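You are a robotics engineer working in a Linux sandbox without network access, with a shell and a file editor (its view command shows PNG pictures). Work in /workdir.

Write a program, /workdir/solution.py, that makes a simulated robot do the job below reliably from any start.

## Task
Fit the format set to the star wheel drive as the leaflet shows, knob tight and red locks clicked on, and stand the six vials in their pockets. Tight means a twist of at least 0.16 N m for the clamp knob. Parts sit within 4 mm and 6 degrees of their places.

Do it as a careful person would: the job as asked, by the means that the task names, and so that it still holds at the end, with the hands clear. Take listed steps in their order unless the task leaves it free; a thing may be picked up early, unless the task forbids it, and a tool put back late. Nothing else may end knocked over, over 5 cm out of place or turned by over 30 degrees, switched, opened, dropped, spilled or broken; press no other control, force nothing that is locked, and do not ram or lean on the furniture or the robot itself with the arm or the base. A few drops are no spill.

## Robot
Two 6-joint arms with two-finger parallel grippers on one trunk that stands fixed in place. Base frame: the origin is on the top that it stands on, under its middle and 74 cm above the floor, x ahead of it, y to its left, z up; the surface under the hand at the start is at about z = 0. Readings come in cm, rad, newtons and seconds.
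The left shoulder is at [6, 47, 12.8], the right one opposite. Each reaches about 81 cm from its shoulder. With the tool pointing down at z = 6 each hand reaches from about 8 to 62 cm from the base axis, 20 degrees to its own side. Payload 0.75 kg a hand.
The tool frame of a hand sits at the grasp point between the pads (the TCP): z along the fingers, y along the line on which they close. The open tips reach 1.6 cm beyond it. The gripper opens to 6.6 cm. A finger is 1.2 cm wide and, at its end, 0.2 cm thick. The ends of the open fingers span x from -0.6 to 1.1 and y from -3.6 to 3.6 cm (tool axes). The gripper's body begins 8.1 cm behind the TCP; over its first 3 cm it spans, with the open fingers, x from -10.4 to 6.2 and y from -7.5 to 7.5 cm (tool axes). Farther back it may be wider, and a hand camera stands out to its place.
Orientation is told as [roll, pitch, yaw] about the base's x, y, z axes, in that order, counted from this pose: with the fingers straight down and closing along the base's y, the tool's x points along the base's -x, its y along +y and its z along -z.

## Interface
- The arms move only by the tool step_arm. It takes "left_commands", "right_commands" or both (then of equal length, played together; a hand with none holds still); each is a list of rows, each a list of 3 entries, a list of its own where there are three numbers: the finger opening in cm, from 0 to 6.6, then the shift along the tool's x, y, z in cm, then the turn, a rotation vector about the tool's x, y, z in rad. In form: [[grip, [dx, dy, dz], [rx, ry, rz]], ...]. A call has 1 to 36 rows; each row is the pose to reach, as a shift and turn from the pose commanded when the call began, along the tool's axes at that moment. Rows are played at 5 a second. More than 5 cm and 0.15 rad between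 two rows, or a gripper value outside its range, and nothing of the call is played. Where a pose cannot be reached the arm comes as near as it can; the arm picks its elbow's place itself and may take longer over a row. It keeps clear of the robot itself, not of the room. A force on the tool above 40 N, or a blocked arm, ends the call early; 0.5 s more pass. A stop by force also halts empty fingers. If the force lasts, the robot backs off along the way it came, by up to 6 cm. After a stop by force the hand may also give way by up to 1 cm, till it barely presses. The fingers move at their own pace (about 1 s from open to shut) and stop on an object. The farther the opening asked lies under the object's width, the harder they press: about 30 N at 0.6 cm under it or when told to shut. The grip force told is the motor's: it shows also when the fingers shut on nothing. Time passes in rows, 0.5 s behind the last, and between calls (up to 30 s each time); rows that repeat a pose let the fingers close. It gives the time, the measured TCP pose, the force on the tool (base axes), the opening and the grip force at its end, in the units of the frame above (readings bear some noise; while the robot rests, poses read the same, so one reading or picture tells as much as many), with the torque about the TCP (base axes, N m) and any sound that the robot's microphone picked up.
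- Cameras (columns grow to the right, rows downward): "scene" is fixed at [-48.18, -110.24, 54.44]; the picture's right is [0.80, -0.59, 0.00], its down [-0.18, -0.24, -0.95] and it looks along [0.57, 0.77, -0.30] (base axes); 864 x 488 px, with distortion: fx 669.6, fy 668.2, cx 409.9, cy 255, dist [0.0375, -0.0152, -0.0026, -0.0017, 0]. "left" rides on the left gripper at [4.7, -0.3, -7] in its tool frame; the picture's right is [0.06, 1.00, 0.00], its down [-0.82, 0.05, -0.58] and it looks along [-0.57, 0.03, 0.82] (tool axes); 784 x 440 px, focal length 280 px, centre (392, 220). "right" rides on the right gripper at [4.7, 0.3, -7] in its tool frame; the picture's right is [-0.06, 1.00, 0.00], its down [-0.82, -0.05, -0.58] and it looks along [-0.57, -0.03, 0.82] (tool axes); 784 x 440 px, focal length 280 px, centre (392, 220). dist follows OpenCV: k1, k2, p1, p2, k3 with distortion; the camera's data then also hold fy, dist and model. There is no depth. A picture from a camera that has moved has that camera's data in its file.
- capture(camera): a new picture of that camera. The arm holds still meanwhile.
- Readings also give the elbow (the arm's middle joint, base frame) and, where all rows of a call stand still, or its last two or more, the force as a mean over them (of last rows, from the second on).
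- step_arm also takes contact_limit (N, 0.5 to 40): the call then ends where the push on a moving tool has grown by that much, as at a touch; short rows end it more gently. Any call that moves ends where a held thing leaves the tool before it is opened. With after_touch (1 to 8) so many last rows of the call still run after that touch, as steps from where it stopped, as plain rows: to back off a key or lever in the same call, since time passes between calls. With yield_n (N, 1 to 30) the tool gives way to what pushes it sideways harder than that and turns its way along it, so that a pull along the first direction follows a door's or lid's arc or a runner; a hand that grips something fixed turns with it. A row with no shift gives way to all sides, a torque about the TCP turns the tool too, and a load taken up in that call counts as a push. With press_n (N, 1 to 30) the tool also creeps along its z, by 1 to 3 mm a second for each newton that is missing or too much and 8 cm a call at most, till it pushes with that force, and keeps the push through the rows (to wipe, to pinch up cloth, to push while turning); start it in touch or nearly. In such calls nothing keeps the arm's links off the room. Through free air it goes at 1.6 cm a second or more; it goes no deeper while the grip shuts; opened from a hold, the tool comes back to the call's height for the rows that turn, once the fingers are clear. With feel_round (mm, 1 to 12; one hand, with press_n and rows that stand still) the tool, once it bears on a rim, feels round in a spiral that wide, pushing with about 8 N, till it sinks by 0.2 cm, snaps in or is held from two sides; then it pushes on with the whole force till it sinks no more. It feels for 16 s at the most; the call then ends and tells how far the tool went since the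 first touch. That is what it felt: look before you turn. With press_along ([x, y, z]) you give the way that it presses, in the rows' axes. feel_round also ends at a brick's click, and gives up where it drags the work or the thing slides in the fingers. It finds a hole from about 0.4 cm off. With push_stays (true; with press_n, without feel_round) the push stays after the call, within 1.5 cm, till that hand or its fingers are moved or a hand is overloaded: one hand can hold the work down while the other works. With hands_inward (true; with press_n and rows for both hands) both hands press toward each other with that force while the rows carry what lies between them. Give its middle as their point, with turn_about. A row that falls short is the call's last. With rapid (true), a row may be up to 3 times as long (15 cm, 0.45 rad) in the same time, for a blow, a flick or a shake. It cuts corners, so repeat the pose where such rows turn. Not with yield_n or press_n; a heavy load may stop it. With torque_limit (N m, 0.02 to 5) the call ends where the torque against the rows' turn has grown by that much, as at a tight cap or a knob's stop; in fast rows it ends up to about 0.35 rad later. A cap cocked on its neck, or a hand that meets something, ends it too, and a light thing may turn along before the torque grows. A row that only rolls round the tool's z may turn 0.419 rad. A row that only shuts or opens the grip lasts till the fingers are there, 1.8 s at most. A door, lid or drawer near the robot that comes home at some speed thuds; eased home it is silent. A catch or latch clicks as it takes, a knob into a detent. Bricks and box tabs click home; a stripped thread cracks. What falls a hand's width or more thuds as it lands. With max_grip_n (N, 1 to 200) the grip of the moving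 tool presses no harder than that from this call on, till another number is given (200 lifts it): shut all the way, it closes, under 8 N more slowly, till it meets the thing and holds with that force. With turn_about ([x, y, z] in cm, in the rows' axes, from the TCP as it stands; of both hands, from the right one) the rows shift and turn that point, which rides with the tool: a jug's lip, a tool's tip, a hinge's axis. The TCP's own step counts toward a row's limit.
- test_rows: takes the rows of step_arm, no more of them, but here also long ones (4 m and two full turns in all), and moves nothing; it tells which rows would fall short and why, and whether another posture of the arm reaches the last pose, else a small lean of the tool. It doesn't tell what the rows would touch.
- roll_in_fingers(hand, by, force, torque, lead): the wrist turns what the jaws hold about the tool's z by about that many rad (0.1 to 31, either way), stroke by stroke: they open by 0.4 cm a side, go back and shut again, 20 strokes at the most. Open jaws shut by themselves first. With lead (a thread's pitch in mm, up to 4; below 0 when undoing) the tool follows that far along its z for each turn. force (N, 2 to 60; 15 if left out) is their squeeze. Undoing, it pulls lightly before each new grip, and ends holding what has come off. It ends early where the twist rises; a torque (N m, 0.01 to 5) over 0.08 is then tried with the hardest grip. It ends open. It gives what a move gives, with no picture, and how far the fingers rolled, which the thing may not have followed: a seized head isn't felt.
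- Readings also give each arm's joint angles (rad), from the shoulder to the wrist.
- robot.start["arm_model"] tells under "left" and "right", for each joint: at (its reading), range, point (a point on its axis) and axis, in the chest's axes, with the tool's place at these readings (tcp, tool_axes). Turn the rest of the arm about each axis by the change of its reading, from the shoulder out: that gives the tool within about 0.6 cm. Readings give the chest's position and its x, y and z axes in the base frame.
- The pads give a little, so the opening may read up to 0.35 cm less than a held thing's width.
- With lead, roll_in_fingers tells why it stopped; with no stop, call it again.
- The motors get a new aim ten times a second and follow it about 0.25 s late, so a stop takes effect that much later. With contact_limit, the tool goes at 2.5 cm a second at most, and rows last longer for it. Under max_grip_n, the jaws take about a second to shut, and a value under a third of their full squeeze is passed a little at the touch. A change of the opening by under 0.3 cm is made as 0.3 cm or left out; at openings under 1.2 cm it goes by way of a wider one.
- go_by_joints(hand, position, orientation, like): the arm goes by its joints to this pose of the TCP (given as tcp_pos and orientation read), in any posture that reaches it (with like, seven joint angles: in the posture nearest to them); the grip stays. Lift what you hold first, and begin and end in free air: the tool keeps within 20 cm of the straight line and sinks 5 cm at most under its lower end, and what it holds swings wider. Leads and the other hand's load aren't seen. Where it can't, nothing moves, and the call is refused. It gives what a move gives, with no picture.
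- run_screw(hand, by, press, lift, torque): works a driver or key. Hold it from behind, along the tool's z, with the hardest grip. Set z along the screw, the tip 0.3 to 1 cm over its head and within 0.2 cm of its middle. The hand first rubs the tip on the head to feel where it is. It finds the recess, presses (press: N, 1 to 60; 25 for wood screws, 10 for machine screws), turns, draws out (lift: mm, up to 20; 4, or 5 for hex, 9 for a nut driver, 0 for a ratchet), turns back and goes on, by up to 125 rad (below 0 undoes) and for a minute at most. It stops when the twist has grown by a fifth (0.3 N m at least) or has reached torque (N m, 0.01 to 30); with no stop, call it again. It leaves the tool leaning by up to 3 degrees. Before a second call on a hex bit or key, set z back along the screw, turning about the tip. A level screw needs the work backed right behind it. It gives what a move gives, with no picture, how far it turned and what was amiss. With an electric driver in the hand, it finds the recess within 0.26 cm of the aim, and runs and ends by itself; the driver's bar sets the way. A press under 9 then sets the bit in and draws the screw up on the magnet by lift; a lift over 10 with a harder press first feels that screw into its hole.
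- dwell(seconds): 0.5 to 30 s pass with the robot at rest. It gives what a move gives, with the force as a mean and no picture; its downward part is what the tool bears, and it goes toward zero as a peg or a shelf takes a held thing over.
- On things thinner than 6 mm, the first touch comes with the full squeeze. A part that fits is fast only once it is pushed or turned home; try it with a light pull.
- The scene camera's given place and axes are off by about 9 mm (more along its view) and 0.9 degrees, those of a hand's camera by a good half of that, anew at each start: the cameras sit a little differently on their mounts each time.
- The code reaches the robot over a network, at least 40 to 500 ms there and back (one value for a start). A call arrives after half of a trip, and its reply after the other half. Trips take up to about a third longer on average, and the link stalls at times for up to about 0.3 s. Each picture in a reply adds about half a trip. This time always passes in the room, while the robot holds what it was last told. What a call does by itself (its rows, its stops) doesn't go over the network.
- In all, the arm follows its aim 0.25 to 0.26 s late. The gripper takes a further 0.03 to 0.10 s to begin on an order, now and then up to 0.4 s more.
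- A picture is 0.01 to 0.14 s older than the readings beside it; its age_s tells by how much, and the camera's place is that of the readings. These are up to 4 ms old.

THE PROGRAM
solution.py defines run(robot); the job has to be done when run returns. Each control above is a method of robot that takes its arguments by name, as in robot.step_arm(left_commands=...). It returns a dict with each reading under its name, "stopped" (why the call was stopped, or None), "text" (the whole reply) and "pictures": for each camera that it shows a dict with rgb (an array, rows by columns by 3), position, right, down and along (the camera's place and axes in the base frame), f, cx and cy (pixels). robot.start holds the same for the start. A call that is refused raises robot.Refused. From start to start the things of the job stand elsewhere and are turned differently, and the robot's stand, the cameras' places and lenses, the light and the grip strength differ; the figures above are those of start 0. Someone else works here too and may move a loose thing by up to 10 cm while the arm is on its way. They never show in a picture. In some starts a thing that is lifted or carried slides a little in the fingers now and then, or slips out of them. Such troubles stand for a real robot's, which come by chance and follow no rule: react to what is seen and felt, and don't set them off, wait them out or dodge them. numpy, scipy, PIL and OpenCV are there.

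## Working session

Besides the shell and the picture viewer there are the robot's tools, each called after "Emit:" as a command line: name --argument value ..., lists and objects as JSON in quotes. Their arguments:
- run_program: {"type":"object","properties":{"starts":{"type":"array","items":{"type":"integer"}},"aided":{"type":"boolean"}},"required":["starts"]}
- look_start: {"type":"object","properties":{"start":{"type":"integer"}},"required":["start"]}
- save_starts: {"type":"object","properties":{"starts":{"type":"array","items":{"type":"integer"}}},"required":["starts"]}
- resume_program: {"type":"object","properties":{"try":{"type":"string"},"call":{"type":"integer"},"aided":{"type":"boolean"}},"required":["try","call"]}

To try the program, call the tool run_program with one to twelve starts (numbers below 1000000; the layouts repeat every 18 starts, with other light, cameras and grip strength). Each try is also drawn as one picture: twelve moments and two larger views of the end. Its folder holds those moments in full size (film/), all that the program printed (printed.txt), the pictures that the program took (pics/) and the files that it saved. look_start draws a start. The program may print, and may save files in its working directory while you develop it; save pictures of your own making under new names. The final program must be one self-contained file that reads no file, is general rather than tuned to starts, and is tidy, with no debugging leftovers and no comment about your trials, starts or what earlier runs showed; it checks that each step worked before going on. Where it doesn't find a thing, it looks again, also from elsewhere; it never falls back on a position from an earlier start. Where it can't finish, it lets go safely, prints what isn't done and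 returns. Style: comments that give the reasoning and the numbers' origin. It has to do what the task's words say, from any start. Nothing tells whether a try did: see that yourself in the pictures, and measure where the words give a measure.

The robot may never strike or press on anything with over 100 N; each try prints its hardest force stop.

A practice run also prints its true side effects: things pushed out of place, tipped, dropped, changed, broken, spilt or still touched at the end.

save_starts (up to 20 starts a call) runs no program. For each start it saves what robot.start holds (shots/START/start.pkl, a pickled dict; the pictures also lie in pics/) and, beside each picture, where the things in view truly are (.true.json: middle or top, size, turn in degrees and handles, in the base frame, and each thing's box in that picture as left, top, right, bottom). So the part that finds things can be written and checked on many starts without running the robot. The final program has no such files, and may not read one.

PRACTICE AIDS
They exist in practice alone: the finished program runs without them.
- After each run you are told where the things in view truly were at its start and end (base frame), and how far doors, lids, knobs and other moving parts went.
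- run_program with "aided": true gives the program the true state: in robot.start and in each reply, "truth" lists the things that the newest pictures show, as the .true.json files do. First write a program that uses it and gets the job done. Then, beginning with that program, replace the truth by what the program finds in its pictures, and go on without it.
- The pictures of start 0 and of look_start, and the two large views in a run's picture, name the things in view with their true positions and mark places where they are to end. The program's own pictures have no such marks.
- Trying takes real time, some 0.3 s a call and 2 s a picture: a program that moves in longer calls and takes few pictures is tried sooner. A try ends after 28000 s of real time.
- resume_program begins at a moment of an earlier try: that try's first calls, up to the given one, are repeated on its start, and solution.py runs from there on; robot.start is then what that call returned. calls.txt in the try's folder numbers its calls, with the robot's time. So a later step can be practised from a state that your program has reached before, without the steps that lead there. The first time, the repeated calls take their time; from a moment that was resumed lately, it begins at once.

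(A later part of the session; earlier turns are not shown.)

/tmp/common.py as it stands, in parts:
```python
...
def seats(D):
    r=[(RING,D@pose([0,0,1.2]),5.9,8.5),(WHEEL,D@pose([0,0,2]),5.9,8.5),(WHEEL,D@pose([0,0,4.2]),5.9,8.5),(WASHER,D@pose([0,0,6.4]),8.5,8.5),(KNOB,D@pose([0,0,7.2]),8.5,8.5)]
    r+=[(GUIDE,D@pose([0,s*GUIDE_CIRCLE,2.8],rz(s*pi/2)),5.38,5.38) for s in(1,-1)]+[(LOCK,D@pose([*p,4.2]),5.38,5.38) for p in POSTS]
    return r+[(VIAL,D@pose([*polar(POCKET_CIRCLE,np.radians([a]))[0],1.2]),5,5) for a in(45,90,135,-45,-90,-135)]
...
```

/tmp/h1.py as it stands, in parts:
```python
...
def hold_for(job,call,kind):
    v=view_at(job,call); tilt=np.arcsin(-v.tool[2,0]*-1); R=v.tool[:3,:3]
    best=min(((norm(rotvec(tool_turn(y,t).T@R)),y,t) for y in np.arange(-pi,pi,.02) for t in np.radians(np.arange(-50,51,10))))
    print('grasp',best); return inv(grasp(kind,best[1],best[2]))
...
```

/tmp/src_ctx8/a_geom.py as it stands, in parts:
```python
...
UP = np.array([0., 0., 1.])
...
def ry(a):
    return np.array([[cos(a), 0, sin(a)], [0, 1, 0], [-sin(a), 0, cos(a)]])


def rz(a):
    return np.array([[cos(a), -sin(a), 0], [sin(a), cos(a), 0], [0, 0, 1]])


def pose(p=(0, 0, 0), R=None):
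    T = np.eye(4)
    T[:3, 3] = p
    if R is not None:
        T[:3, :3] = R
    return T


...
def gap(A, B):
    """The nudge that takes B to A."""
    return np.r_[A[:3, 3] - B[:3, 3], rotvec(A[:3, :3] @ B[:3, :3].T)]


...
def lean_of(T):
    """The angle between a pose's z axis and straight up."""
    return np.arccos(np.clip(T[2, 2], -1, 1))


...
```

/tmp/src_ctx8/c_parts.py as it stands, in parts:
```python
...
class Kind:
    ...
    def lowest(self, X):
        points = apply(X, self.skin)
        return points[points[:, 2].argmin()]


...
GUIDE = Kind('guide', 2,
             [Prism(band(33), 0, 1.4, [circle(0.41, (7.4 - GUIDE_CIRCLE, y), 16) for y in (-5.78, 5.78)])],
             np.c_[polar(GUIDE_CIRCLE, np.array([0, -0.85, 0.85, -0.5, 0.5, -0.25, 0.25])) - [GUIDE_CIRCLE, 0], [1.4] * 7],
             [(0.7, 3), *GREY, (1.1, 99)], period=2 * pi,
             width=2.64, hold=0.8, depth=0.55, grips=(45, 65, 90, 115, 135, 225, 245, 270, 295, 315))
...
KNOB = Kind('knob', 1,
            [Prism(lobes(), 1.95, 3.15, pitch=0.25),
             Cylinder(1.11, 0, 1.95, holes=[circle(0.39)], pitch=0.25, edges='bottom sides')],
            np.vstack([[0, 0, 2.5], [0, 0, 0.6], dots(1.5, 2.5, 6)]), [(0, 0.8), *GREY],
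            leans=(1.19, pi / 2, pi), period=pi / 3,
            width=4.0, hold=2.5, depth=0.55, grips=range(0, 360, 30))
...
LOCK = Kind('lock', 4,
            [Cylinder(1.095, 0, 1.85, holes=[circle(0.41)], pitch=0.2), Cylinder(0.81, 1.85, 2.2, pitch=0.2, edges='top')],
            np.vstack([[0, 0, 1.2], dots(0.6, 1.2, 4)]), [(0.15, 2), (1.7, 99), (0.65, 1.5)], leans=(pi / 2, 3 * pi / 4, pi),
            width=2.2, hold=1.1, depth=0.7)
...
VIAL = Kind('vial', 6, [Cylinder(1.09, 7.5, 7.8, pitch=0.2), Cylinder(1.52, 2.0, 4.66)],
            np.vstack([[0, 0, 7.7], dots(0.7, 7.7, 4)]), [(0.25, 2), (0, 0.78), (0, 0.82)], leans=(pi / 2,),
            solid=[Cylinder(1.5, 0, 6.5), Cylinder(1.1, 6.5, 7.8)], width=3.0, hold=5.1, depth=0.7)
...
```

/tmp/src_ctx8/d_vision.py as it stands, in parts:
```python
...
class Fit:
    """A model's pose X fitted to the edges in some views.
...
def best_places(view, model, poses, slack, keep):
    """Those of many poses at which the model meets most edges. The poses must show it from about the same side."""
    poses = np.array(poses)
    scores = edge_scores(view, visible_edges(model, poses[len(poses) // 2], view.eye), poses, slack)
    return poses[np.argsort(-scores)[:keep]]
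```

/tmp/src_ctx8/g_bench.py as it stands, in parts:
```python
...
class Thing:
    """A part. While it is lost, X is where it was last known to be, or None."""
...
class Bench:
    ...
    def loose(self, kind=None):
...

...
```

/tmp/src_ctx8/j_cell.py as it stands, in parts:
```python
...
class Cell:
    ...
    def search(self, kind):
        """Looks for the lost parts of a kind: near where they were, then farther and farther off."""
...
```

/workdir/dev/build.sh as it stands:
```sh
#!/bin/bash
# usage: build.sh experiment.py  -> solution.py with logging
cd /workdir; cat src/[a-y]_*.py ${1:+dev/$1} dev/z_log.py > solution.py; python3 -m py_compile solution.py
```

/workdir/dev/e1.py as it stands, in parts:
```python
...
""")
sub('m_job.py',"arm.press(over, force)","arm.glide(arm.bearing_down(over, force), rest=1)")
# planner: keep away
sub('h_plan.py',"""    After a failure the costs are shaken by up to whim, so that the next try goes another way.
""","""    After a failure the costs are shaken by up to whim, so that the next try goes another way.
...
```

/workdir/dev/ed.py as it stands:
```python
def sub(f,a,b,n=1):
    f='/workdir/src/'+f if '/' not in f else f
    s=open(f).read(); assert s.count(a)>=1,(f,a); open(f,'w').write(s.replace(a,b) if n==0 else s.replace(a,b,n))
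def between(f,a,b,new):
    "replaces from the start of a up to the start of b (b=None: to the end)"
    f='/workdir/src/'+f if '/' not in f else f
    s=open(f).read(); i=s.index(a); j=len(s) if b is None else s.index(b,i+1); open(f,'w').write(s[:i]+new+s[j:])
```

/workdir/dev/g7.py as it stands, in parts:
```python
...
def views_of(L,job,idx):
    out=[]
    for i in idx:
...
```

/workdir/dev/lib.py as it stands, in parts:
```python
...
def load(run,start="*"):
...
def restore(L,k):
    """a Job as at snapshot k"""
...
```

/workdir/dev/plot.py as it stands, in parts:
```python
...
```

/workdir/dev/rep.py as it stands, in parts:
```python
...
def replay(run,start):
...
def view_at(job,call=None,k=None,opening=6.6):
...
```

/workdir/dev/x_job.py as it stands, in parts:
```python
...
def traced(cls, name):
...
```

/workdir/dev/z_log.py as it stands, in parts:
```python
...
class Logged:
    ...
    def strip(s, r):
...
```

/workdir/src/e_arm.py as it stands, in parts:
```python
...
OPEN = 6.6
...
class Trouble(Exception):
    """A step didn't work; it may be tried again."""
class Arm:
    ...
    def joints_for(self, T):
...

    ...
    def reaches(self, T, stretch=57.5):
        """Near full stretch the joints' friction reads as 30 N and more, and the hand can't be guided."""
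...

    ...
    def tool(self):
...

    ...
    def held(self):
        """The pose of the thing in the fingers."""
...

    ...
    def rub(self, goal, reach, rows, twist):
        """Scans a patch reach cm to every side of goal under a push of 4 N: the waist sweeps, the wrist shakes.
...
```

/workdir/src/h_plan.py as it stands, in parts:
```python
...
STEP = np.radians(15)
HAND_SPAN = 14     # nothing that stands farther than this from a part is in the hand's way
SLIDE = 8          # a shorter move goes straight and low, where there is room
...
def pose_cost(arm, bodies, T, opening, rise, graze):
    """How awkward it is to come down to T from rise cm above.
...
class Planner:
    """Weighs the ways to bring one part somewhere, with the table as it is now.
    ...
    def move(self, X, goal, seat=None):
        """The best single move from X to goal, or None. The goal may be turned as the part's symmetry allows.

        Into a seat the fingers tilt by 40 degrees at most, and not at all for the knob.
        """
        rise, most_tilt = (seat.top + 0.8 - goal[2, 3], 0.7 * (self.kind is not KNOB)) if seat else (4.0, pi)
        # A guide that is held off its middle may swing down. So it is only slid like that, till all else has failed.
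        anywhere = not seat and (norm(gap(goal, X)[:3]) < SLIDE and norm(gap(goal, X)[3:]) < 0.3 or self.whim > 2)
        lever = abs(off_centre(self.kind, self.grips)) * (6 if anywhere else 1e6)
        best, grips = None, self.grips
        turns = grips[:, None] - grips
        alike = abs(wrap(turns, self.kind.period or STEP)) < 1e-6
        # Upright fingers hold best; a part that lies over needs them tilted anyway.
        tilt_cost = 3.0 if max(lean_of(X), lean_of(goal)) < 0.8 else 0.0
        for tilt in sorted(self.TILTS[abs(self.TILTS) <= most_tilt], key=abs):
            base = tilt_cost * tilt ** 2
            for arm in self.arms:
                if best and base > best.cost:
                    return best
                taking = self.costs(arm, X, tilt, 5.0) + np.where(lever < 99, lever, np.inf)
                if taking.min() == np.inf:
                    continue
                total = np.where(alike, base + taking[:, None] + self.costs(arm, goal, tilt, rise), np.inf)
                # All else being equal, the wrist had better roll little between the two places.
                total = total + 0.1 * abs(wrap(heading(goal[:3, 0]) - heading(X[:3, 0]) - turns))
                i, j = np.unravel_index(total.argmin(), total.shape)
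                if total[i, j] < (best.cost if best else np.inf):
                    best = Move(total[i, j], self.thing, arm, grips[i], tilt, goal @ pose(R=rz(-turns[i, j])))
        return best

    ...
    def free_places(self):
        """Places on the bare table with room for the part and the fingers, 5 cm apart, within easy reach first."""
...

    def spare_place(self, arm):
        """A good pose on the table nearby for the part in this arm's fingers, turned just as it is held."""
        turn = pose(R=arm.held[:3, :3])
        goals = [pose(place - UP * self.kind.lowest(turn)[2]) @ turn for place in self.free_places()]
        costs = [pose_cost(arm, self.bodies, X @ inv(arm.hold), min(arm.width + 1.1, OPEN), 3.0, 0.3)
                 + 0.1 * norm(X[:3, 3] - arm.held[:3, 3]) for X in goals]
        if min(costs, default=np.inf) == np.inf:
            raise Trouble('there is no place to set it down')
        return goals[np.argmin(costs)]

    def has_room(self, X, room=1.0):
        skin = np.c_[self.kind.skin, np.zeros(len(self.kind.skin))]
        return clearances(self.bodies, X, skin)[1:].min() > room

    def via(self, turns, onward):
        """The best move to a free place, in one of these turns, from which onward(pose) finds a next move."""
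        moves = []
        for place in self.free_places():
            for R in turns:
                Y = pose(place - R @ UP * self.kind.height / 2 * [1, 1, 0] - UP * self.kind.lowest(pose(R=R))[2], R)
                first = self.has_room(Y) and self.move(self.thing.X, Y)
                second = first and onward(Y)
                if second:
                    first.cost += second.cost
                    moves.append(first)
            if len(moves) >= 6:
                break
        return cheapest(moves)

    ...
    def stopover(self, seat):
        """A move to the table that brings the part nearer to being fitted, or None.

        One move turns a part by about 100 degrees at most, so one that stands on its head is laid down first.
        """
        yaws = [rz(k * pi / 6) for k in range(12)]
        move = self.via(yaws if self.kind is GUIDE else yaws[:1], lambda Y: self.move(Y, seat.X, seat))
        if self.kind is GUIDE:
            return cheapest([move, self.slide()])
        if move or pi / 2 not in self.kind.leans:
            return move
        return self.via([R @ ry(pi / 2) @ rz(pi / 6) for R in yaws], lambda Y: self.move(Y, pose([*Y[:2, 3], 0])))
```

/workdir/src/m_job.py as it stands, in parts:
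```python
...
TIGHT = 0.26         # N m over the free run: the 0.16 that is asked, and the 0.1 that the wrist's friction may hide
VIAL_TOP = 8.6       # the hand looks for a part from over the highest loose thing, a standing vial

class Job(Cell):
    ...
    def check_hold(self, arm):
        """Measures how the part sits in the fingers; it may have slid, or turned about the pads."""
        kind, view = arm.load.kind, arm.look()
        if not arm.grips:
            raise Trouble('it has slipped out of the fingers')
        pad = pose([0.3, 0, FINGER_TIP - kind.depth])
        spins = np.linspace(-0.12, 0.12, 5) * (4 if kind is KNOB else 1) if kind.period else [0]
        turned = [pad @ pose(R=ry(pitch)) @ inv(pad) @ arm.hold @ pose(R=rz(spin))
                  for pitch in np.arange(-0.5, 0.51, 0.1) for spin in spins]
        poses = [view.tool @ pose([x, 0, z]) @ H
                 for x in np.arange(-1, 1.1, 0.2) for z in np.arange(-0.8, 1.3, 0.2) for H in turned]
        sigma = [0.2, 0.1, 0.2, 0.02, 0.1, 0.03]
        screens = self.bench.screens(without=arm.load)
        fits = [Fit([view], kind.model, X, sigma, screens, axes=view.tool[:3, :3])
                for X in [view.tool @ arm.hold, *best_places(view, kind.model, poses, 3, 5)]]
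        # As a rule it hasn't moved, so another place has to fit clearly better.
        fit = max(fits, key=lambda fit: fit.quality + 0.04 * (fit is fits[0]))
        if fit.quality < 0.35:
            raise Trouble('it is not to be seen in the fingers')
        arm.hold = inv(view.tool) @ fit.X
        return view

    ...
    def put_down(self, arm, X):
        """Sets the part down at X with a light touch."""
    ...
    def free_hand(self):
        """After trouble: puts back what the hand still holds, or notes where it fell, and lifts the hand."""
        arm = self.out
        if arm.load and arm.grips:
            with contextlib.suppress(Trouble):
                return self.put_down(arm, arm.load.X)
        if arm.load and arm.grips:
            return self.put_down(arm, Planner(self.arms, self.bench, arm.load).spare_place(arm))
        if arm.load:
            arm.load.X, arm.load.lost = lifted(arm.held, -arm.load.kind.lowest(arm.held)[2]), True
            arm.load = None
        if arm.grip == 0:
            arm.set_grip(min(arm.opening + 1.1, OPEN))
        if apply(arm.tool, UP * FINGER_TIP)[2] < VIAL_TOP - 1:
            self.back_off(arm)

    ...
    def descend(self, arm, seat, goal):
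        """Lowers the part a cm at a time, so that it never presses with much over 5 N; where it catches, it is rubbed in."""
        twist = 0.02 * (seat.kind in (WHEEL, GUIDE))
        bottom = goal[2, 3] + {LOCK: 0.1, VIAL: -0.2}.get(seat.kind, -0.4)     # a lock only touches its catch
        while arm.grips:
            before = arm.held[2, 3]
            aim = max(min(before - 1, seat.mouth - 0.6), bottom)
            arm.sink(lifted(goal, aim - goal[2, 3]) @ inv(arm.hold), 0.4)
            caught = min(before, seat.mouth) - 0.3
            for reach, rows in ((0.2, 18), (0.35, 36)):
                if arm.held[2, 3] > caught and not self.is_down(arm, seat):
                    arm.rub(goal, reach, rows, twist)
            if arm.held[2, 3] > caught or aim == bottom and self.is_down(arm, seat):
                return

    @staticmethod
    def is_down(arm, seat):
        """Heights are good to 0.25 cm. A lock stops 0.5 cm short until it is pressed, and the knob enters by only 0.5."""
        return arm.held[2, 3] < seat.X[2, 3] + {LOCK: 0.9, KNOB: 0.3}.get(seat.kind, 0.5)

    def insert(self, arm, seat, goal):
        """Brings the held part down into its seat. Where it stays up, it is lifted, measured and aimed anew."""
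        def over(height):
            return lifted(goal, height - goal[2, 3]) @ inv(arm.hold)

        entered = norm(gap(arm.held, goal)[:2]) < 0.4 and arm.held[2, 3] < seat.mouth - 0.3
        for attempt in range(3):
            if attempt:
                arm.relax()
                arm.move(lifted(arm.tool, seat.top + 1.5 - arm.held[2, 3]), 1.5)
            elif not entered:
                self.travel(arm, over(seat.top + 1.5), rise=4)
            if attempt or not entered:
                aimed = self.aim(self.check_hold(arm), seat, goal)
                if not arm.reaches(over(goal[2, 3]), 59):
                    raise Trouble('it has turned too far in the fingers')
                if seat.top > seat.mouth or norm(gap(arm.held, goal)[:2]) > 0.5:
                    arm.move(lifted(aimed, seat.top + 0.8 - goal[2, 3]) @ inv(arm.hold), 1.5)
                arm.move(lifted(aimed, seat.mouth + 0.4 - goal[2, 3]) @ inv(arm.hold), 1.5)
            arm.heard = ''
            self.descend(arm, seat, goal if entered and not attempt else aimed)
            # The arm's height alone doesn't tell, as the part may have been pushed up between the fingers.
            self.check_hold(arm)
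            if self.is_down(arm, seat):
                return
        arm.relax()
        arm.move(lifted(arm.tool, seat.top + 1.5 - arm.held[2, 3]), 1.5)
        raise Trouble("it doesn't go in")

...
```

```bash
cd /workdir && cp -r src /tmp/src_034 && mkdir -p dev/old/src_034 && cp src/*.py dev/old/src_034/ && cd dev && python3 - <<'E'
from ed import *
sub('m_job.py',"""VIAL_TOP = 8.6 ""","""TIPPED = 0.26        # rad; a part that leans more in the fingers can't be in its seat, and is taken anew
VIAL_TOP = 8.6 """)
between('m_job.py',"        turned = [pad @ pose(R=ry(pitch))","        # As a rule it hasn't moved","""        guesses = [view.tool @ arm.hold]
        # A vial is long enough to be levered right round, and then shows another side.
        for middle in (0, -1, 1) if kind is VIAL else (0,):
            turned = [pad @ pose(R=ry(pitch)) @ inv(pad) @ arm.hold @ pose(R=rz(spin))
                      for pitch in middle + np.arange(-0.5, 0.51, 0.1) for spin in spins]
            poses = [view.tool @ pose([x, 0, z]) @ H
                     for x in np.arange(-1, 1.1, 0.2) for z in np.arange(-0.8, 1.3, 0.2) for H in turned]
            guesses += list(best_places(view, kind.model, poses, 3, 5))
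        screens = self.bench.screens(without=arm.load)
        fits = [Fit([view], kind.model, X, [0.2, 0.1, 0.2, 0.02, 0.1, 0.03], screens, axes=view.tool[:3, :3])
                for X in guesses]
""")
between('m_job.py',"""        if arm.load and arm.grips:
            with contextlib.suppress(Trouble):
                return self.put_down(arm, arm.load.X)""","""        if arm.load:
            arm.load.X, arm.load.lost""","""        if arm.load and arm.grips:
            for X in Planner(self.arms, self.bench, arm.load).spare_places(arm):
                with contextlib.suppress(Trouble):
                    return self.put_down(arm, X)
                if not (arm.load and arm.grips):
                    break
            else:
                raise Trouble('there is no place to set it down')
""")
sub('m_job.py',"""                    arm.rub(goal, reach, rows, twist)
""","""                    arm.rub(goal, reach, rows, twist)
                    # The hand sinks just as well when the part tips over between the pads.
                    self.check_hold(arm)
                    if lean_of(arm.held) > TIPPED:
                        return
""")
sub('m_job.py',"""        return arm.held[2, 3] < seat.X[2, 3] + {LOCK: 0.9, KNOB: 0.3}.get(seat.kind, 0.5)""",
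"""        return arm.held[2, 3] < seat.X[2, 3] + {LOCK: 0.9, KNOB: 0.3}.get(seat.kind, 0.5) and lean_of(arm.held) < TIPPED""")
sub('m_job.py',"if not arm.reaches(over(goal[2, 3]), 59):","if lean_of(arm.held) > TIPPED or not arm.reaches(over(goal[2, 3]), 59):")
between('h_plan.py',"    def spare_place(self, arm):","    def has_room(",'''    def spare_places(self, arm):
        """Poses on the table for the part in this arm's fingers: where it was, upright nearby, or turned as it is held."""
        def cost(X):
            # The part may have slid in the fingers by 0.8 cm, so that their tips meet the table first.
            return (pose_cost(arm, self.bodies, X @ inv(arm.hold), min(arm.width + 1.1, OPEN), 3.0, 0.8)
                    + 0.1 * norm(X[:3, 3] - arm.held[:3, 3]))

        if cost(self.thing.X) < np.inf:
            yield self.thing.X
        for turns in (YAWS, [arm.held[:3, :3]]):
            goals = [self.resting(place, R) for place in self.free_places() for R in turns]
            goal = min(filter(self.has_room, goals), key=cost, default=None)
            if goal is not None and cost(goal) < np.inf:
                yield goal

    def resting(self, place, R):
        """The part's pose when it lies on the table with its middle over place, turned by R."""
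        return pose(place - R @ UP * self.kind.height / 2 * [1, 1, 0] - UP * self.kind.lowest(pose(R=R))[2], R)

''')
sub('h_plan.py',"Y = pose(place - R @ UP * self.kind.height / 2 * [1, 1, 0] - UP * self.kind.lowest(pose(R=R))[2], R)","Y = self.resting(place, R)")
sub('h_plan.py',"""        yaws = [rz(k * pi / 6) for k in range(12)]
        move = self.via(yaws if self.kind is GUIDE else yaws[:1],""","""        move = self.via(YAWS if self.kind is GUIDE else YAWS[:1],""")
sub('h_plan.py',"for R in yaws], lambda","for R in YAWS], lambda")
sub('h_plan.py',"""HAND_SPAN = 14 ""","""YAWS = [rz(k * pi / 6) for k in range(12)]
HAND_SPAN = 14 """)
sub('h_plan.py',"""            base = tilt_cost * tilt ** 2
""","""            base = tilt_cost * tilt ** 2
            # Tilted back by 30 degrees, the camera looks down a vial's axis: it sees the cap, but not where the foot is.
            blind = 3 * (self.kind is VIAL and -0.75 < tilt < -0.3)
""")
sub('h_plan.py',"total = np.where(alike, base + taking[:, None]","total = np.where(alike, base + blind + taking[:, None]")
E
diff -u /tmp/src_034/m_job.py ../src/m_job.py | head -120; grep -n "spare_place" -r ../src x_job.py
```

```text
--- /tmp/src_034/m_job.py	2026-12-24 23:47:59.431871916 +0000
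+++ ../src/m_job.py	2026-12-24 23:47:59.455580833 +0000
@@ -1,6 +1,7 @@
 # ---------------------------------------------------------------- the job
 
 TIGHT = 0.26         # N m over the free run: the 0.16 that is asked, and the 0.1 that the wrist's friction may hide
+TIPPED = 0.26        # rad; a part that leans more in the fingers can't be in its seat, and is taken anew
 VIAL_TOP = 8.6       # the hand looks for a part from over the highest loose thing, a standing vial
 
 
@@ -57,14 +58,17 @@
             raise Trouble('it has slipped out of the fingers')
         pad = pose([0.3, 0, FINGER_TIP - kind.depth])
         spins = np.linspace(-0.12, 0.12, 5) * (4 if kind is KNOB else 1) if kind.period else [0]
-        turned = [pad @ pose(R=ry(pitch)) @ inv(pad) @ arm.hold @ pose(R=rz(spin))
-                  for pitch in np.arange(-0.5, 0.51, 0.1) for spin in spins]
-        poses = [view.tool @ pose([x, 0, z]) @ H
-                 for x in np.arange(-1, 1.1, 0.2) for z in np.arange(-0.8, 1.3, 0.2) for H in turned]
-        sigma = [0.2, 0.1, 0.2, 0.02, 0.1, 0.03]
+        guesses = [view.tool @ arm.hold]
+        # A vial is long enough to be levered right round, and then shows another side.
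+        for middle in (0, -1, 1) if kind is VIAL else (0,):
+            turned = [pad @ pose(R=ry(pitch)) @ inv(pad) @ arm.hold @ pose(R=rz(spin))
+                      for pitch in middle + np.arange(-0.5, 0.51, 0.1) for spin in spins]
+            poses = [view.tool @ pose([x, 0, z]) @ H
+                     for x in np.arange(-1, 1.1, 0.2) for z in np.arange(-0.8, 1.3, 0.2) for H in turned]
+            guesses += list(best_places(view, kind.model, poses, 3, 5))
         screens = self.bench.screens(without=arm.load)
-        fits = [Fit([view], kind.model, X, sigma, screens, axes=view.tool[:3, :3])
-                for X in [view.tool @ arm.hold, *best_places(view, kind.model, poses, 3, 5)]]
+        fits = [Fit([view], kind.model, X, [0.2, 0.1, 0.2, 0.02, 0.1, 0.03], screens, axes=view.tool[:3, :3])
+                for X in guesses]
         # As a rule it hasn't moved, so another place has to fit clearly better.
         fit = max(fits, key=lambda fit: fit.quality + 0.04 * (fit is fits[0]))
         if fit.quality < 0.35:
@@ -99,10 +103,13 @@
         """After trouble: puts back what the hand still holds, or notes where it fell, and lifts the hand."""
         arm = self.out
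         if arm.load and arm.grips:
-            with contextlib.suppress(Trouble):
-                return self.put_down(arm, arm.load.X)
-        if arm.load and arm.grips:
-            return self.put_down(arm, Planner(self.arms, self.bench, arm.load).spare_place(arm))
+            for X in Planner(self.arms, self.bench, arm.load).spare_places(arm):
+                with contextlib.suppress(Trouble):
+                    return self.put_down(arm, X)
+                if not (arm.load and arm.grips):
+                    break
+            else:
+                raise Trouble('there is no place to set it down')
         if arm.load:
             arm.load.X, arm.load.lost = lifted(arm.held, -arm.load.kind.lowest(arm.held)[2]), True
             arm.load = None
@@ -140,13 +147,17 @@
             for reach, rows in ((0.2, 18), (0.35, 36)):
                 if arm.held[2, 3] > caught and not self.is_down(arm, seat):
                     arm.rub(goal, reach, rows, twist)
+                    # The hand sinks just as well when the part tips over between the pads.
+                    self.check_hold(arm)
+                    if lean_of(arm.held) > TIPPED:
+                        return
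             if arm.held[2, 3] > caught or aim == bottom and self.is_down(arm, seat):
                 return
 
     @staticmethod
     def is_down(arm, seat):
         """Heights are good to 0.25 cm. A lock stops 0.5 cm short until it is pressed, and the knob enters by only 0.5."""
-        return arm.held[2, 3] < seat.X[2, 3] + {LOCK: 0.9, KNOB: 0.3}.get(seat.kind, 0.5)
+        return arm.held[2, 3] < seat.X[2, 3] + {LOCK: 0.9, KNOB: 0.3}.get(seat.kind, 0.5) and lean_of(arm.held) < TIPPED
 
     def insert(self, arm, seat, goal):
         """Brings the held part down into its seat. Where it stays up, it is lifted, measured and aimed anew."""
@@ -162,7 +173,7 @@
                 self.travel(arm, over(seat.top + 1.5), rise=4)
             if attempt or not entered:
                 aimed = self.aim(self.check_hold(arm), seat, goal)
-                if not arm.reaches(over(goal[2, 3]), 59):
+                if lean_of(arm.held) > TIPPED or not arm.reaches(over(goal[2, 3]), 59):
                     raise Trouble('it has turned too far in the fingers')
                 if seat.top > seat.mouth or norm(gap(arm.held, goal)[:2]) > 0.5:
                     arm.move(lifted(aimed, seat.top + 0.8 - goal[2, 3]) @ inv(arm.hold), 1.5)
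../src/h_plan.py:157:    def spare_places(self, arm):
../src/m_job.py:106:            for X in Planner(self.arms, self.bench, arm.load).spare_places(arm):
```

```bash
cd /workdir/dev && cat > s3.py <<'E'
from lib import *
import re,g7,sys
for d in sorted(glob.glob('/workdir/runs/0[23]*_start*/out.txt')):
    if int(d.split('/')[-2][:3])<24: continue
    for l in open(d):
        if l.startswith(' take'): kind=l.split()[3]
        if l.startswith('  hold'):
            v=[float(x) for x in re.search(r'\[(.*?)\]',l).group(1).split()]
            if max(map(abs,v[3:5]))>11: print(d.split('/')[-2],kind,l.strip())
n=0; worst=[]; t0=time.time()
for d in sorted(glob.glob('/workdir/runs/03[23]_start*'))[::2]:
    L=load(int(d.split('/')[-1][:3]),d.split('start')[-1]); G={}
    for f in L['fits']:
        if f['model']=='VIAL' and list(f['sigma'])==[0.2,0.1,0.2,0.02,0.1,0.03]: G.setdefault(f['views'][0],[]).append(f)
    for i,F in G.items():
        call=L['views'][i]['call']; k=max(k for k,s in enumerate(L['snap']) if s['call']<=call); job=restore(L,k)
        v=g7.views_of(L,job,[i])[0]; arm=v.arm; arm.look=lambda v=v:v; arm.load=Thing(VIAL); arm.hold=inv(v.tool)@F[0]['guess']; arm.width=arm.opening=3
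        old=max(F,key=lambda f:f['q']+.04*(f is F[0]))
        try: job.check_hold(arm)
        except Trouble as e: print(d,i,e); continue
        g=gap(v.tool@arm.hold,old['X']); n+=1
        if norm(g[:3])>.1: print(d[-12:],i,g,old['q'])
print(n,'holds',(time.time()-t0)/n)
E
python3 s3.py
cat > s4.py <<'E'
import sys; sys.path.insert(0,'/tmp')
from rep import *
import h1
for st,kind,c0,c1 in ((307,VIAL,604,619),(301,LOCK,441,446)):
    job=replay(34,st); b=job.bench
    H=h1.hold_for(job,c0,h1.VIAL if kind is VIAL else h1.LOCK)
    t=min(b.loose(kind),key=lambda t:norm(t.X[:2,3]-([65,-30] if kind is VIAL else [14.7,14.9])))
    for s in job.seats[:(-1 if kind is VIAL else 10)]:
        u=next(u for u in b.things if u.kind is s.kind and not u.fitted and u is not t); u.X,u.fitted,u.lost,s.thing=s.X,True,False,u
    v=view_at(job,c1,opening=kind.width-.2); arm=v.arm; arm.q=v.q; arm.look=lambda:v; arm.load,arm.hold,arm.width=t,H,kind.width
    job.check_hold(arm); print(st,'lean',lean_of(arm.held))
    t0=time.time()
    for X in Planner(job.arms,b,t).spare_places(arm): T=X@inv(arm.hold); print(X[:3,3],lean_of(X),arm.joints_for(T),T[2,2],time.time()-t0)
E
python3 s4.py
```

```text
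024_start51 bronz hold p34 q0.61 0.60 [-1.0 0.0 -0.1 0.5 -11.4 0.2] open 4.0 z 1.72
025_start70 lock hold p91 q0.34 0.95 [-1.0 0.2 -1.8 0.1 -11.5 -0.1] open 2.02 z 4.70
032_start149 vial hold p120 q0.70 0.85 [-15.6 0.7 -5.1 -0.3 -11.8 -0.4] open 2.83 z 6.57
033_start158 knob hold p62 q0.39 0.72 [-0.5 -0.0 0.3 11.9 -0.6 7.3] open 4.05 z 3.04
033_start167 lock hold p73 q0.47 0.88 [-0.4 0.0 -1.6 0.4 -11.4 0.2] open 1.95 z 4.72
033_start176 lock hold p94 q0.44 0.86 [2.7 -0.2 1.2 -0.3 14.5 -0.0] open 1.97 z 4.74
102 holds 0.4717765953026566
grasp (np.float64(0.01045265841730438), np.float64(-2.3415926535897924), np.float64(-0.5235987755982988))
307 lean 1.6026488238853105
[25.773  8.74   1.676] 1.6026488238853105 [ 1.361  0.524  1.617 -0.489  0.577 -2.254] -0.8542809269720231 1.0979247093200684
grasp (np.float64(0.013496562464072442), np.float64(0.2584073464102099), np.float64(0.3490658503988659))
301 lean 0.5333987227182436
[ 47. -30.   0.] 0.0 [ 0.098  0.846  1.224  0.666  1.696 -2.368] -0.6214229245282145 1.2412323951721191
[ 37.449 -21.095   0.552] 0.5333987227182436 [ 0.784  0.21   2.084 -0.347  0.545  0.858] -0.9331985518197782 1.5471723079681396
```

```bash
cd /workdir/dev && cat x_job.py > x_tip.py && cat >> x_tip.py <<'E'
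SPOILT = {}
@traced(Job, 'aim')
def _(old, job, view, seat, goal):
    r = old(job, view, seat, goal); k = job.seats.index(seat)
    err = {4: 0.35, 8: 0.45, 10: -0.45, 11: 0.9, 13: -0.9, 15: 0.7, 16: -0.7}.get(k)
    if err and k not in SPOILT:
        SPOILT[k] = 1; x = view.tool[:3, 0] * [1, 1, 0]; print('  SPOIL', k, err); return pose(x / norm(x) * err) @ r
    return r
E
bash build.sh x_tip.py && echo built
```

```text
built
```

Emit:
run_program --starts '[307,301,310,311]' --aided true

```text
start 307: the program ran to its end; ended at 1388 s after 765 calls; force stops 2, the hardest at 43 N; side effects: none; picture: runs/036_start307/film.png
truly, at the start (base frame, cm): bronze thrust ring middle [63.6, 28.9, 0.4], turned 94.0 degrees; thick steel washer middle [47.1, 44.5, 0.4], turned 158.0 degrees; star wheel middle [26.9, 17.6, 1.1], turned -158.0 degrees; star wheel middle [47.2, 18.5, 1.1], turned -110.0 degrees; curved guide middle [27.1, -19.7, 0.7], turned -90.0 degrees; curved guide middle [39.5, -34.4, 0.7], turned -86.0 degrees; test vial middle [65.2, -30.4, 3.9], turned -154.0 degrees; test vial middle [59.3, -38.3, 3.9], turned 85.0 degrees; test vial middle [37.3, -45.3, 3.9], turned -163.0 degrees; test vial middle [21.8, -38.2, 3.9], turned 14.0 degrees; test vial middle [50.6, -18.4, 3.9], turned 26.0 degrees; test vial middle [55.0, -30.4, 3.9], turned -153.0 degrees; clamp knob middle [38.8, 41.3, 1.6], turned -146.0 degrees; quick lock middle [51.2, 0.0, 1.1], turned -66.0 degrees; quick lock middle [17.0, -5.6, 1.1], turned -142.0 degrees; quick lock middle [32.0, -26.8, 1.1], turned 33.0 degrees
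truly, at the end (base frame, cm): thick steel washer middle [38.0, -4.0, 6.8], turned 169.0 degrees; star wheel middle [38.0, -4.0, 5.3], turned -90.0 degrees; star wheel middle [38.0, -4.0, 3.1], turned -90.0 degrees; curved guide middle [38.0, 3.6, 3.5], turned 89.0 degrees; curved guide middle [38.0, -11.6, 3.5], turned -90.0 degrees; test vial middle [33.6, -8.4, 5.1], turned 174.0 degrees; test vial middle [42.5, -8.6, 5.1], turned -173.0 degrees; test vial middle [33.5, 0.7, 5.1], turned -20.0 degrees; test vial middle [38.2, 2.5, 5.1], turned 45.0 degrees; test vial middle [42.7, 0.5, 5.1], turned 51.0 degrees; test vial middle [37.9, -10.4, 5.1], turned -86.0 degrees; clamp knob middle [38.0, -4.0, 8.9], turned -174.0 degrees; quick lock middle [43.8, 3.4, 5.3], turned -24.0 degrees; quick lock middle [32.2, 3.4, 5.3], turned 158.0 degrees; quick lock middle [32.2, -11.4, 5.3], turned 34.0 degrees; quick lock middle [43.8, -11.4, 5.3], turned -68.0 degrees
real 1415 s; cpu 282 calls 763 pics 162

start 301: the program ran to its end; ended at 1288 s after 734 calls; force stops 0; side effects: none; picture: runs/036_start301/film.png
truly, at the start (base frame, cm): bronze thrust ring middle [64.1, 24.9, 0.4], turned 139.0 degrees; thick steel washer middle [17.6, 23.6, 0.4], turned -83.0 degrees; star wheel middle [30.5, 18.5, 1.1], turned -78.0 degrees; star wheel middle [47.2, 18.5, 1.1], turned -110.0 degrees; curved guide middle [10.9, -12.2, 0.7], turned -18.0 degrees; curved guide middle [40.8, -30.7, 0.7], turned -85.0 degrees; test vial middle [42.6, -38.3, 3.9], turned 111.0 degrees; test vial middle [42.8, -21.4, 3.9], turned -87.0 degrees; test vial middle [30.7, -51.0, 3.9], turned 161.0 degrees; test vial middle [42.3, -44.9, 3.9], turned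 0.0 degrees; test vial middle [20.1, -36.4, 3.9], turned 24.0 degrees; test vial middle [43.9, -51.1, 3.9], turned -79.0 degrees; clamp knob middle [49.9, 37.2, 2.8], turned -16.0 degrees; quick lock middle [51.1, 1.6, 1.1], turned 178.0 degrees; quick lock middle [14.7, 14.9, 1.1], turned 70.0 degrees; quick lock middle [24.0, -8.7, 1.1], turned 143.0 degrees
truly, at the end (base frame, cm): thick steel washer middle [38.0, -3.9, 6.8], turned -173.0 degrees; star wheel middle [38.0, -3.9, 5.3], turned 0.0 degrees; star wheel middle [38.0, -3.9, 3.1], turned -90.0 degrees; curved guide middle [38.0, 3.7, 3.5], turned 90.0 degrees; curved guide middle [38.0, -11.6, 3.5], turned -89.0 degrees; test vial middle [33.4, 0.6, 5.1], turned -156.0 degrees; test vial middle [42.5, 0.7, 5.1], turned -120.0 degrees; test vial middle [42.6, -8.4, 5.1], turned -114.0 degrees; test vial middle [38.1, -10.5, 5.1], turned 47.0 degrees; test vial middle [37.9, 2.5, 5.1], turned 58.0 degrees; test vial middle [33.6, -8.4, 5.1], turned -52.0 degrees; clamp knob middle [38.0, -4.0, 8.9], turned -52.0 degrees; quick lock middle [43.8, -11.4, 5.3], turned 158.0 degrees; quick lock middle [32.2, -11.4, 5.3], turned -4.0 degrees; quick lock middle [32.2, 3.4, 5.3], turned 98.0 degrees; quick lock middle [43.8, 3.4, 5.3], turned 156.0 degrees
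real 1376 s; cpu 287 calls 734 pics 160

start 310: the program ran to its end; ended at 1194 s after 677 calls; force stops 2, the hardest at 40 N; side effects: none; picture: runs/036_start310/film.png
truly, at the start (base frame, cm): bronze thrust ring middle [51.0, 38.7, 1.6], turned 169.0 degrees; thick steel washer middle [29.3, 32.0, 0.4], turned -9.0 degrees; star wheel middle [19.0, 18.9, 1.1], turned -10.0 degrees; star wheel middle [44.0, 19.3, 1.1], turned -118.0 degrees; curved guide middle [41.4, -38.9, 0.7], turned -174.0 degrees; curved guide middle [32.5, -20.8, 0.7], turned 89.0 degrees; test vial middle [59.2, -37.3, 3.9], turned -2.0 degrees; test vial middle [54.0, -42.2, 3.9], turned -7.0 degrees; test vial middle [49.7, -33.2, 3.9], turned -94.0 degrees; test vial middle [19.8, -16.3, 3.9], turned -118.0 degrees; test vial middle [36.1, -52.3, 3.9], turned 129.0 degrees; test vial middle [27.6, -32.7, 3.9], turned -98.0 degrees; clamp knob middle [30.2, 39.8, 1.6], turned -76.0 degrees; quick lock middle [51.4, -20.6, 1.1], turned -33.0 degrees; quick lock middle [51.8, -6.7, 1.1], turned -65.0 degrees; quick lock middle [12.3, -20.9, 1.1], turned -148.0 degrees
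truly, at the end (base frame, cm): thick steel washer middle [38.0, -4.0, 6.8], turned -126.0 degrees; star wheel middle [38.0, -4.0, 5.3], turned -89.0 degrees; star wheel middle [38.0, -4.0, 3.1], turned -89.0 degrees; curved guide middle [38.0, 3.6, 3.5], turned 89.0 degrees; curved guide middle [38.0, -11.6, 3.5], turned -89.0 degrees; test vial middle [42.5, 0.8, 5.1], turned 11.0 degrees; test vial middle [38.2, -10.4, 5.1], turned 48.0 degrees; test vial middle [42.8, -8.4, 5.1], turned -147.0 degrees; test vial middle [37.8, 2.6, 5.1], turned -81.0 degrees; test vial middle [33.6, -8.5, 5.1], turned 113.0 degrees; test vial middle [33.2, 0.6, 5.1], turned -29.0 degrees; clamp knob middle [38.0, -4.0, 8.9], turned -112.0 degrees; quick lock middle [32.2, 3.4, 5.3], turned 27.0 degrees; quick lock middle [43.8, 3.4, 5.3], turned -65.0 degrees; quick lock middle [32.2, -11.4, 5.3], turned -175.0 degrees; quick lock middle [43.8, -11.4, 5.3], turned -115.0 degrees
real 1312 s; cpu 270 calls 677 pics 148

start 311: the program ran to its end; ended at 1323 s after 664 calls; force stops 1, the hardest at 40 N; side effects: none; picture: runs/036_start311/film.png
truly, at the start (base frame, cm): bronze thrust ring middle [25.5, -8.1, 1.6], turned 44.0 degrees; thick steel washer middle [54.8, 23.8, 0.4], turned -57.0 degrees; star wheel middle [18.0, 18.2, 1.1], turned 175.0 degrees; star wheel middle [37.2, 18.5, 1.1], turned -110.0 degrees; curved guide middle [31.9, -22.9, 0.7], turned -94.0 degrees; curved guide middle [18.8, -48.0, 0.7], turned 176.0 degrees; test vial middle [49.1, -37.8, 3.9], turned 24.0 degrees; test vial middle [33.1, -35.4, 3.9], turned -48.0 degrees; test vial middle [17.5, -24.6, 3.9], turned -75.0 degrees; test vial middle [49.4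, -30.8, 3.9], turned -70.0 degrees; test vial middle [43.4, -52.7, 3.9], turned -94.0 degrees; clamp knob middle [32.5, 34.4, 2.8], turned 95.0 degrees; quick lock middle [9.8, 2.9, 1.1], turned -115.0 degrees; quick lock middle [0.2, -14.7, 1.1], turned 178.0 degrees; quick lock middle [9.7, -32.4, 1.1], turned 108.0 degrees; leaflet middle [54.4, -4.0, 13.3], turned -90.0 degrees
truly, at the end (base frame, cm): star wheel middle [28.0, -4.0, 5.3], turned 180.0 degrees; star wheel middle [28.0, -4.0, 3.1], turned -90.0 degrees; curved guide middle [28.0, 3.7, 3.5], turned 90.0 degrees; curved guide middle [28.0, -11.6, 3.5], turned -90.0 degrees; test vial middle [23.6, 0.8, 5.1], turned 50.0 degrees; test vial middle [28.2, 2.6, 5.1], turned -1.0 degrees; test vial middle [23.6, -8.5, 5.1], turned -116.0 degrees; test vial middle [32.4, -8.6, 5.1], turned 20.0 degrees; clamp knob middle [28.0, -4.0, 8.9], turned -175.0 degrees; quick lock middle [33.8, 3.4, 5.3], turned -101.0 degrees; quick lock middle [33.8, -11.4, 5.3], turned -100.0 degrees; quick lock middle [22.2, -11.4, 5.3], turned -171.0 degrees; quick lock middle [22.2, 3.4, 5.3], turned 145.0 degrees; hub board middle [32.5, 32.5, 0.9], turned -90.0 degrees
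real 1354 s; cpu 274 calls 664 pics 145
```

```bash
cd /workdir && for s in 307 310 311 301; do echo "#### $s"; awk '/^==/{blk=$0; buf=""; sp=0; next} {buf=buf "\n" $0} /SPOIL/{sp=1} /seen p/{ if (sp) print blk buf; buf=""; sp=0}' runs/036_start$s/out.txt | grep -v -E "^  (near|aim|true|seen|screw)" | cut -c1-230 > /tmp/o_$s.txt; wc -l /tmp/o_$s.txt; done; cat /tmp/o_307.txt; grep -h -E "^(vial|lock|knob|guide|washer|star|bronze)|force on" runs/036_start*/out.txt | cut -c1-200
```

```text
#### 307
87 /tmp/o_307.txt
#### 310
74 /tmp/o_310.txt
#### 311
75 /tmp/o_311.txt
#### 301
83 /tmp/o_301.txt
== knob call 199 t409
 take c199 p57 knob l tilt 0 cost 5 at [38.7 41.3 0.0] to [23.0 0.0 0.0] seen [-0.4 0.8 0.0 -0.0 -0.1 0.0] down [-0.4 0.0 -0.3] open 4.03
  hold p58 q0.81 0.63 [-1.2 0.0 0.3 -0.3 -2.0 0.3] open 4.03 z 2.25
 take c218 p60 knob r tilt 0 cost 3 at [23.0 0.0 0.0] to [37.9 -4.0 8.0] seen [1.2 0.1 0.6 0.2 -0.1 0.1] down [0.0 -0.3 -0.6] open 4.03
  hold p61 q0.84 0.84 [-1.5 0.1 0.3 -0.0 -1.5 0.0] open 4.03 z 10.12
  SPOIL 4 0.35
  hold p62 q0.83 0.83 [-0.7 0.0 0.0 0.1 -1.5 -0.2] open 4.03 z 7.99
  descend from [0.3 0.1 7.6 -0.1 -0.3 0.0] 8.62[0.5 0.6] R8.00[1.1 2.7] 7.99 end [1.3 3.1 -0.1 0.8 -0.3 0.3]
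  hold p63 q0.86 0.86 [-0.1 -0.0 -0.1 0.1 -0.4 -0.0] open 4.03 z 8.01
   [call 283 step_arm stopped: stopped in row 18 (right hand): the torque grew by the amount asked; the commanded pose is now the measured one ]
== lock call 388 t766
 take c388 p85 lock l tilt 0 cost 5 at [16.9 -5.6 0.0] to [32.1 3.4 4.2] seen [0.1 0.6 -0.1 0.1 -0.0 0.0] down [-2.7 -0.6 2.2] open 2.07
  hold p86 q0.64 0.64 [-0.6 0.1 0.6 -0.0 -0.3 0.2] open 2.07 z 6.75
  SPOIL 8 0.45
  hold p87 q0.61 0.64 [-0.6 -0.0 0.4 -0.0 -1.0 0.1] open 2.07 z 5.36
  hold p88 q0.42 0.73 [0.2 -0.1 -4.3 0.5 -16.5 0.3] open 1.96 z 4.38
   [call 407 step_arm stopped: stopped in row 5 (left hand): the force on the tool passed its limit at 40 N (the readings are from after the stop); the commanded pose is now the measured one ]
  descend from [-0.2 0.3 13.1 0.2 -0.2 -0.1] 5.43[0.2 -1.3] R5.40[-0.5 0.2] R3.95[-8.0 4.6] 4.27 end [-9.3 4.3 0.7 0.7 0.6 -0.2]
  hold p89 q0.73 0.74 [0.0 -0.1 -0.1 0.1 -0.4 -0.1] open 1.96 z 4.28
   [call 417 step_arm stopped: stopped in row 4 (left hand): the force on the tool passed its limit at 43 N (the readings are from after the stop); the commanded pose is now the measured one ]
  hold p90 q0.67 0.67 [0.5 -0.2 -0.8 0.5 -0.3 0.3] open 1.96 z 7.06
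lock: it has turned too far in the fingers
  hold p91 q0.70 0.71 [-0.2 -0.1 -0.1 0.2 -0.2 0.2] open 1.96 z 2.91
 take c430 p93 lock l tilt 0 cost 5 at [23.0 6.0 0.0] to [32.1 3.4 4.2] seen [-1.6 -1.2 0.0 0.0 -0.2 -0.0] down [0.7 -0.5 -0.7] open 1.96
  hold p94 q0.63 0.63 [-0.7 0.0 0.3 -0.2 0.1 -0.2] open 1.96 z 6.77
  descend from [-0.6 -0.8 16.5 0.3 0.2 -0.0] 4.45[0.5 -0.2] 4.34 end [0.4 -0.1 1.4 -0.2 -0.1 -0.0]
  hold p95 q0.64 0.65 [0.7 0.0 -1.7 -0.1 -0.7 -0.0] open 1.96 z 4.51
  click True 2 pushes 'snap' z 4.38
== lock call 478 t908
 take c478 p103 lock r tilt 0 cost 5 at [40.8 -22.1 0.0] to [43.7 -11.4 4.2] seen [-0.7 -0.6 0.0 -0.0 -0.0 -0.0] down [-1.3 0.6 -0.4] open 2.07
  hold p104 q0.76 0.76 [-0.4 0.0 -0.4 0.1 -0.3 0.1] open 2.07 z 6.87
  SPOIL 10 -0.45
  hold p105 q0.80 0.80 [1.9 -0.0 -0.6 0.1 11.2 0.1] open 1.96 z 5.40
  descend from [-0.6 -0.4 13.5 0.1 0.1 0.2] 5.43[1.5 1.0] R5.34[1.2 -1.3] end [-0.7 -1.3 12.0 -0.1 11.1 -0.4]
lock: a move was refused (row 1 steps farther than a row can; nothing moved)
  hold p106 q0.78 0.78 [0.1 -0.0 0.1 0.1 0.1 -0.1] open 1.96 z 2.92
 take c503 p108 lock r tilt 0 cost 5 at [40.7 -22.2 0.0] to [43.7 -11.4 4.2] seen [-1.0 -0.5 -0.0 -0.1 0.0 -0.0] down [-0.4 1.7 0.3] open 1.96
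  hold p109 q0.72 0.72 [-0.5 -0.0 -0.5 0.0 -0.2 0.1] open 1.96 z 7.04
  descend from [-0.2 -1.2 12.5 -0.4 0.1 -0.2] 4.41[-0.1 -0.7] 4.30 end [0.1 -0.5 1.0 0.2 0.2 0.2]
  hold p110 q0.73 0.75 [-0.2 -0.2 0.5 0.5 0.1 -0.0] open 1.96 z 4.25
  click True 0 pushes 'snap' z 4.25
== vial call 525 t975
 take c525 p113 vial r tilt 20 cost 6 at [50.4 -18.5 0.0] to [42.5 0.5 1.2] seen [0.6 -0.2 -0.1 -0.1 -0.1 -0.0] down [0.2 -0.9 -1.4] open 2.85
  hold p114 q0.77 0.77 [-0.4 0.2 -0.3 -0.2 -0.2 0.1] open 2.85 z 6.18
  SPOIL 11 0.9
  hold p115 q0.75 0.75 [0.9 -0.2 -0.4 0.2 1.1 -0.0] open 2.85 z 4.97
  hold p116 q0.74 0.74 [0.1 -0.1 -0.7 0.2 0.4 -0.0] open 2.85 z 5.02
  descend from [0.9 -0.1 41.6 -0.1 -0.2 -0.1] 4.97[2.6 1.4] R4.97[-0.3 -1.8] R4.96[-0.2 -2.5] end [-0.4 -2.8 38.2 -0.5 0.4 -0.4]
  hold p117 q0.73 0.73 [0.0 -0.0 0.0 0.1 0.0 0.1] open 2.85 z 5.01
  hold p118 q0.75 0.76 [-0.4 0.0 0.1 -0.0 -0.4 -0.0] open 2.85 z 6.51
  descend from [-1.1 0.3 41.0 0.3 0.1 -0.1] 4.33[-0.2 -0.1] 3.39 2.55 1.66 1.30 end [-0.3 0.4 1.0 0.3 -0.0 0.0]
  hold p119 q0.79 0.79 [-0.5 0.2 0.3 -0.1 -0.2 0.1] open 2.85 z 1.29
== vial call 606 t1119
 take c606 p130 vial r tilt 10 cost 8 at [37.1 -45.5 0.0] to [33.4 0.5 1.2] seen [-0.3 0.3 0.9 0.0 -0.0 0.0] down [0.8 0.7 0.4] open 2.85
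  hold p131 q0.76 0.77 [-0.3 -0.0 1.2 0.1 0.1 0.1] open 2.81 z 5.72
  SPOIL 13 -0.9
  hold p132 q0.74 0.74 [0.0 0.1 -0.0 -0.2 0.1 -0.1] open 2.81 z 4.25
  hold p133 q0.71 0.71 [-0.1 0.8 -0.8 -1.0 -0.4 -0.5] open 2.81 z 4.26
  descend from [2.6 -1.2 42.0 -0.3 -0.1 -0.4] 4.34[1.5 -1.6] 4.26 R4.25[-8.8 -1.3] R4.18[-6.7 -0.6] end [-7.3 -1.2 30.6 -0.8 2.5 0.4]
  hold p134 q0.71 0.72 [0.1 0.2 -0.1 -0.2 -0.0 -0.1] open 2.81 z 4.27
  hold p135 q0.76 0.77 [0.0 -0.1 0.1 0.1 0.1 -0.2] open 2.81 z 6.45
  hold p136 q0.77 0.77 [0.3 -0.4 -0.0 0.5 0.2 0.4] open 2.81 z 3.56
  descend from [0.1 0.1 42.0 0.0 -0.1 0.0] 4.76[0.5 -0.5] R3.55[-4.1 -1.5] 2.77 2.11 1.45 1.33 end [0.4 0.1 1.3 0.2 -0.0 -0.1]
  hold p137 q0.65 0.75 [0.1 -0.1 0.4 0.1 0.3 -0.0] open 2.81 z 1.29
== vial call 673 t1232
 take c673 p145 vial r tilt 10 cost 5 at [54.8 -30.4 0.0] to [37.9 -10.4 1.2] seen [0.5 -0.5 -0.4 -0.1 0.1 -0.0] down [-0.4 -0.5 0.9] open 2.85
  hold p146 q0.78 0.78 [-0.3 0.5 -0.7 -0.5 -0.2 -0.1] open 2.85 z 6.43
  SPOIL 15 0.7
  hold p147 q0.75 0.75 [2.0 -0.6 -0.7 0.6 2.7 -0.4] open 2.85 z 4.18
  hold p148 q0.72 0.73 [1.3 -0.0 -1.5 0.1 1.7 -0.1] open 2.81 z 4.21
  descend from [1.1 1.6 40.9 0.1 0.1 0.1] 4.39[0.8 -0.6] 4.15 R4.14[-0.7 -0.7] R4.09[2.9 -2.6] end [2.2 -3.9 30.1 -1.4 0.2 0.2]
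  hold p149 q0.73 0.73 [0.0 0.0 -0.1 -0.0 -0.0 0.1] open 2.81 z 4.22
  hold p150 q0.79 0.79 [-0.0 0.1 0.2 -0.0 0.1 -0.0] open 2.81 z 6.18
  descend from [1.6 0.3 44.6 0.1 -0.3 0.0] 4.49[0.0 0.2] 3.50 2.54 1.61 1.22 end [1.4 1.2 0.2 0.1 -0.2 0.1]
  hold p151 q0.74 0.74 [0.2 -0.1 -0.1 0.2 0.1 0.1] open 2.81 z 1.23
== vial call 710 t1293
 take c710 p154 vial r tilt 40 cost 14 at [65.2 -30.5 0.0] to [33.4 -8.6 1.2] seen [-0.0 0.6 0.6 -0.1 -0.1 0.0] down [-2.2 0.2 -1.3] open 2.81
  hold p155 q0.65 0.65 [-0.1 -0.1 -0.7 0.1 -0.7 -0.2] open 2.81 z 6.44
  SPOIL 16 -0.7
  hold p156 q0.73 0.75 [-5.2 0.3 3.3 -0.3 -7.0 0.2] open 2.81 z 4.91
  descend from [0.5 -1.0 38.5 -0.1 0.2 -0.3] 4.99[2.5 0.9] R4.86[-5.6 -1.3] end [-0.3 1.8 37.1 4.1 -4.8 -0.7]
vial: a move was refused (row 1 steps farther than a row can; nothing moved)
  hold p157 q0.62 0.62 [-0.4 0.0 -0.0 -0.0 -0.8 -0.1] open 2.81 z 2.82
 take c735 p159 vial r tilt 40 cost 14 at [65.2 -30.4 0.1] to [33.4 -8.6 1.2] seen [2.5 3.3 -0.2 -0.0 -0.0 0.0] down [0.4 0.5 0.7] open 2.81
  hold p160 q0.62 0.65 [-0.2 0.0 -0.6 -0.0 0.1 -0.1] open 2.81 z 6.19
  descend from [0.4 -0.7 38.8 -0.4 -0.0 -0.0] 4.04[-0.0 0.4] 3.06 2.01 1.25 1.24 end [0.2 0.9 0.4 0.1 -0.1 0.3]
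  hold p161 q0.58 0.61 [0.7 -0.3 -1.2 0.2 0.1 -0.4] open 2.81 z 1.28
lock: it has turned too far in the fingers
lock: it has turned too far in the fingers
star wheel: it is no longer under the hand
   [call 407 step_arm stopped: stopped in row 5 (left hand): the force on the tool passed its limit at 40 N (the readings are from after the stop); the commanded pose is now the measured one ]
   [call 417 step_arm stopped: stopped in row 4 (left hand): the force on the tool passed its limit at 43 N (the readings are from after the stop); the commanded pose is now the measured one ]
lock: it has turned too far in the fingers
lock: a move was refused (row 1 steps farther than a row can; nothing moved)
vial: a move was refused (row 1 steps farther than a row can; nothing moved)
   [call 404 step_arm stopped: stopped in row 3 (right hand): the force on the tool passed its limit at 40 N (the readings are from after the stop); the commanded pose is now the measured one ]
   [call 413 step_arm stopped: stopped in row 3 (right hand): the force on the tool passed its limit at 40 N (the readings are from after the stop); the commanded pose is now the measured one ]
   [call 355 step_arm stopped: stopped in row 4 (left hand): the force on the tool passed its limit at 40 N (the readings are from after the stop); the commanded pose is now the measured one ]
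```

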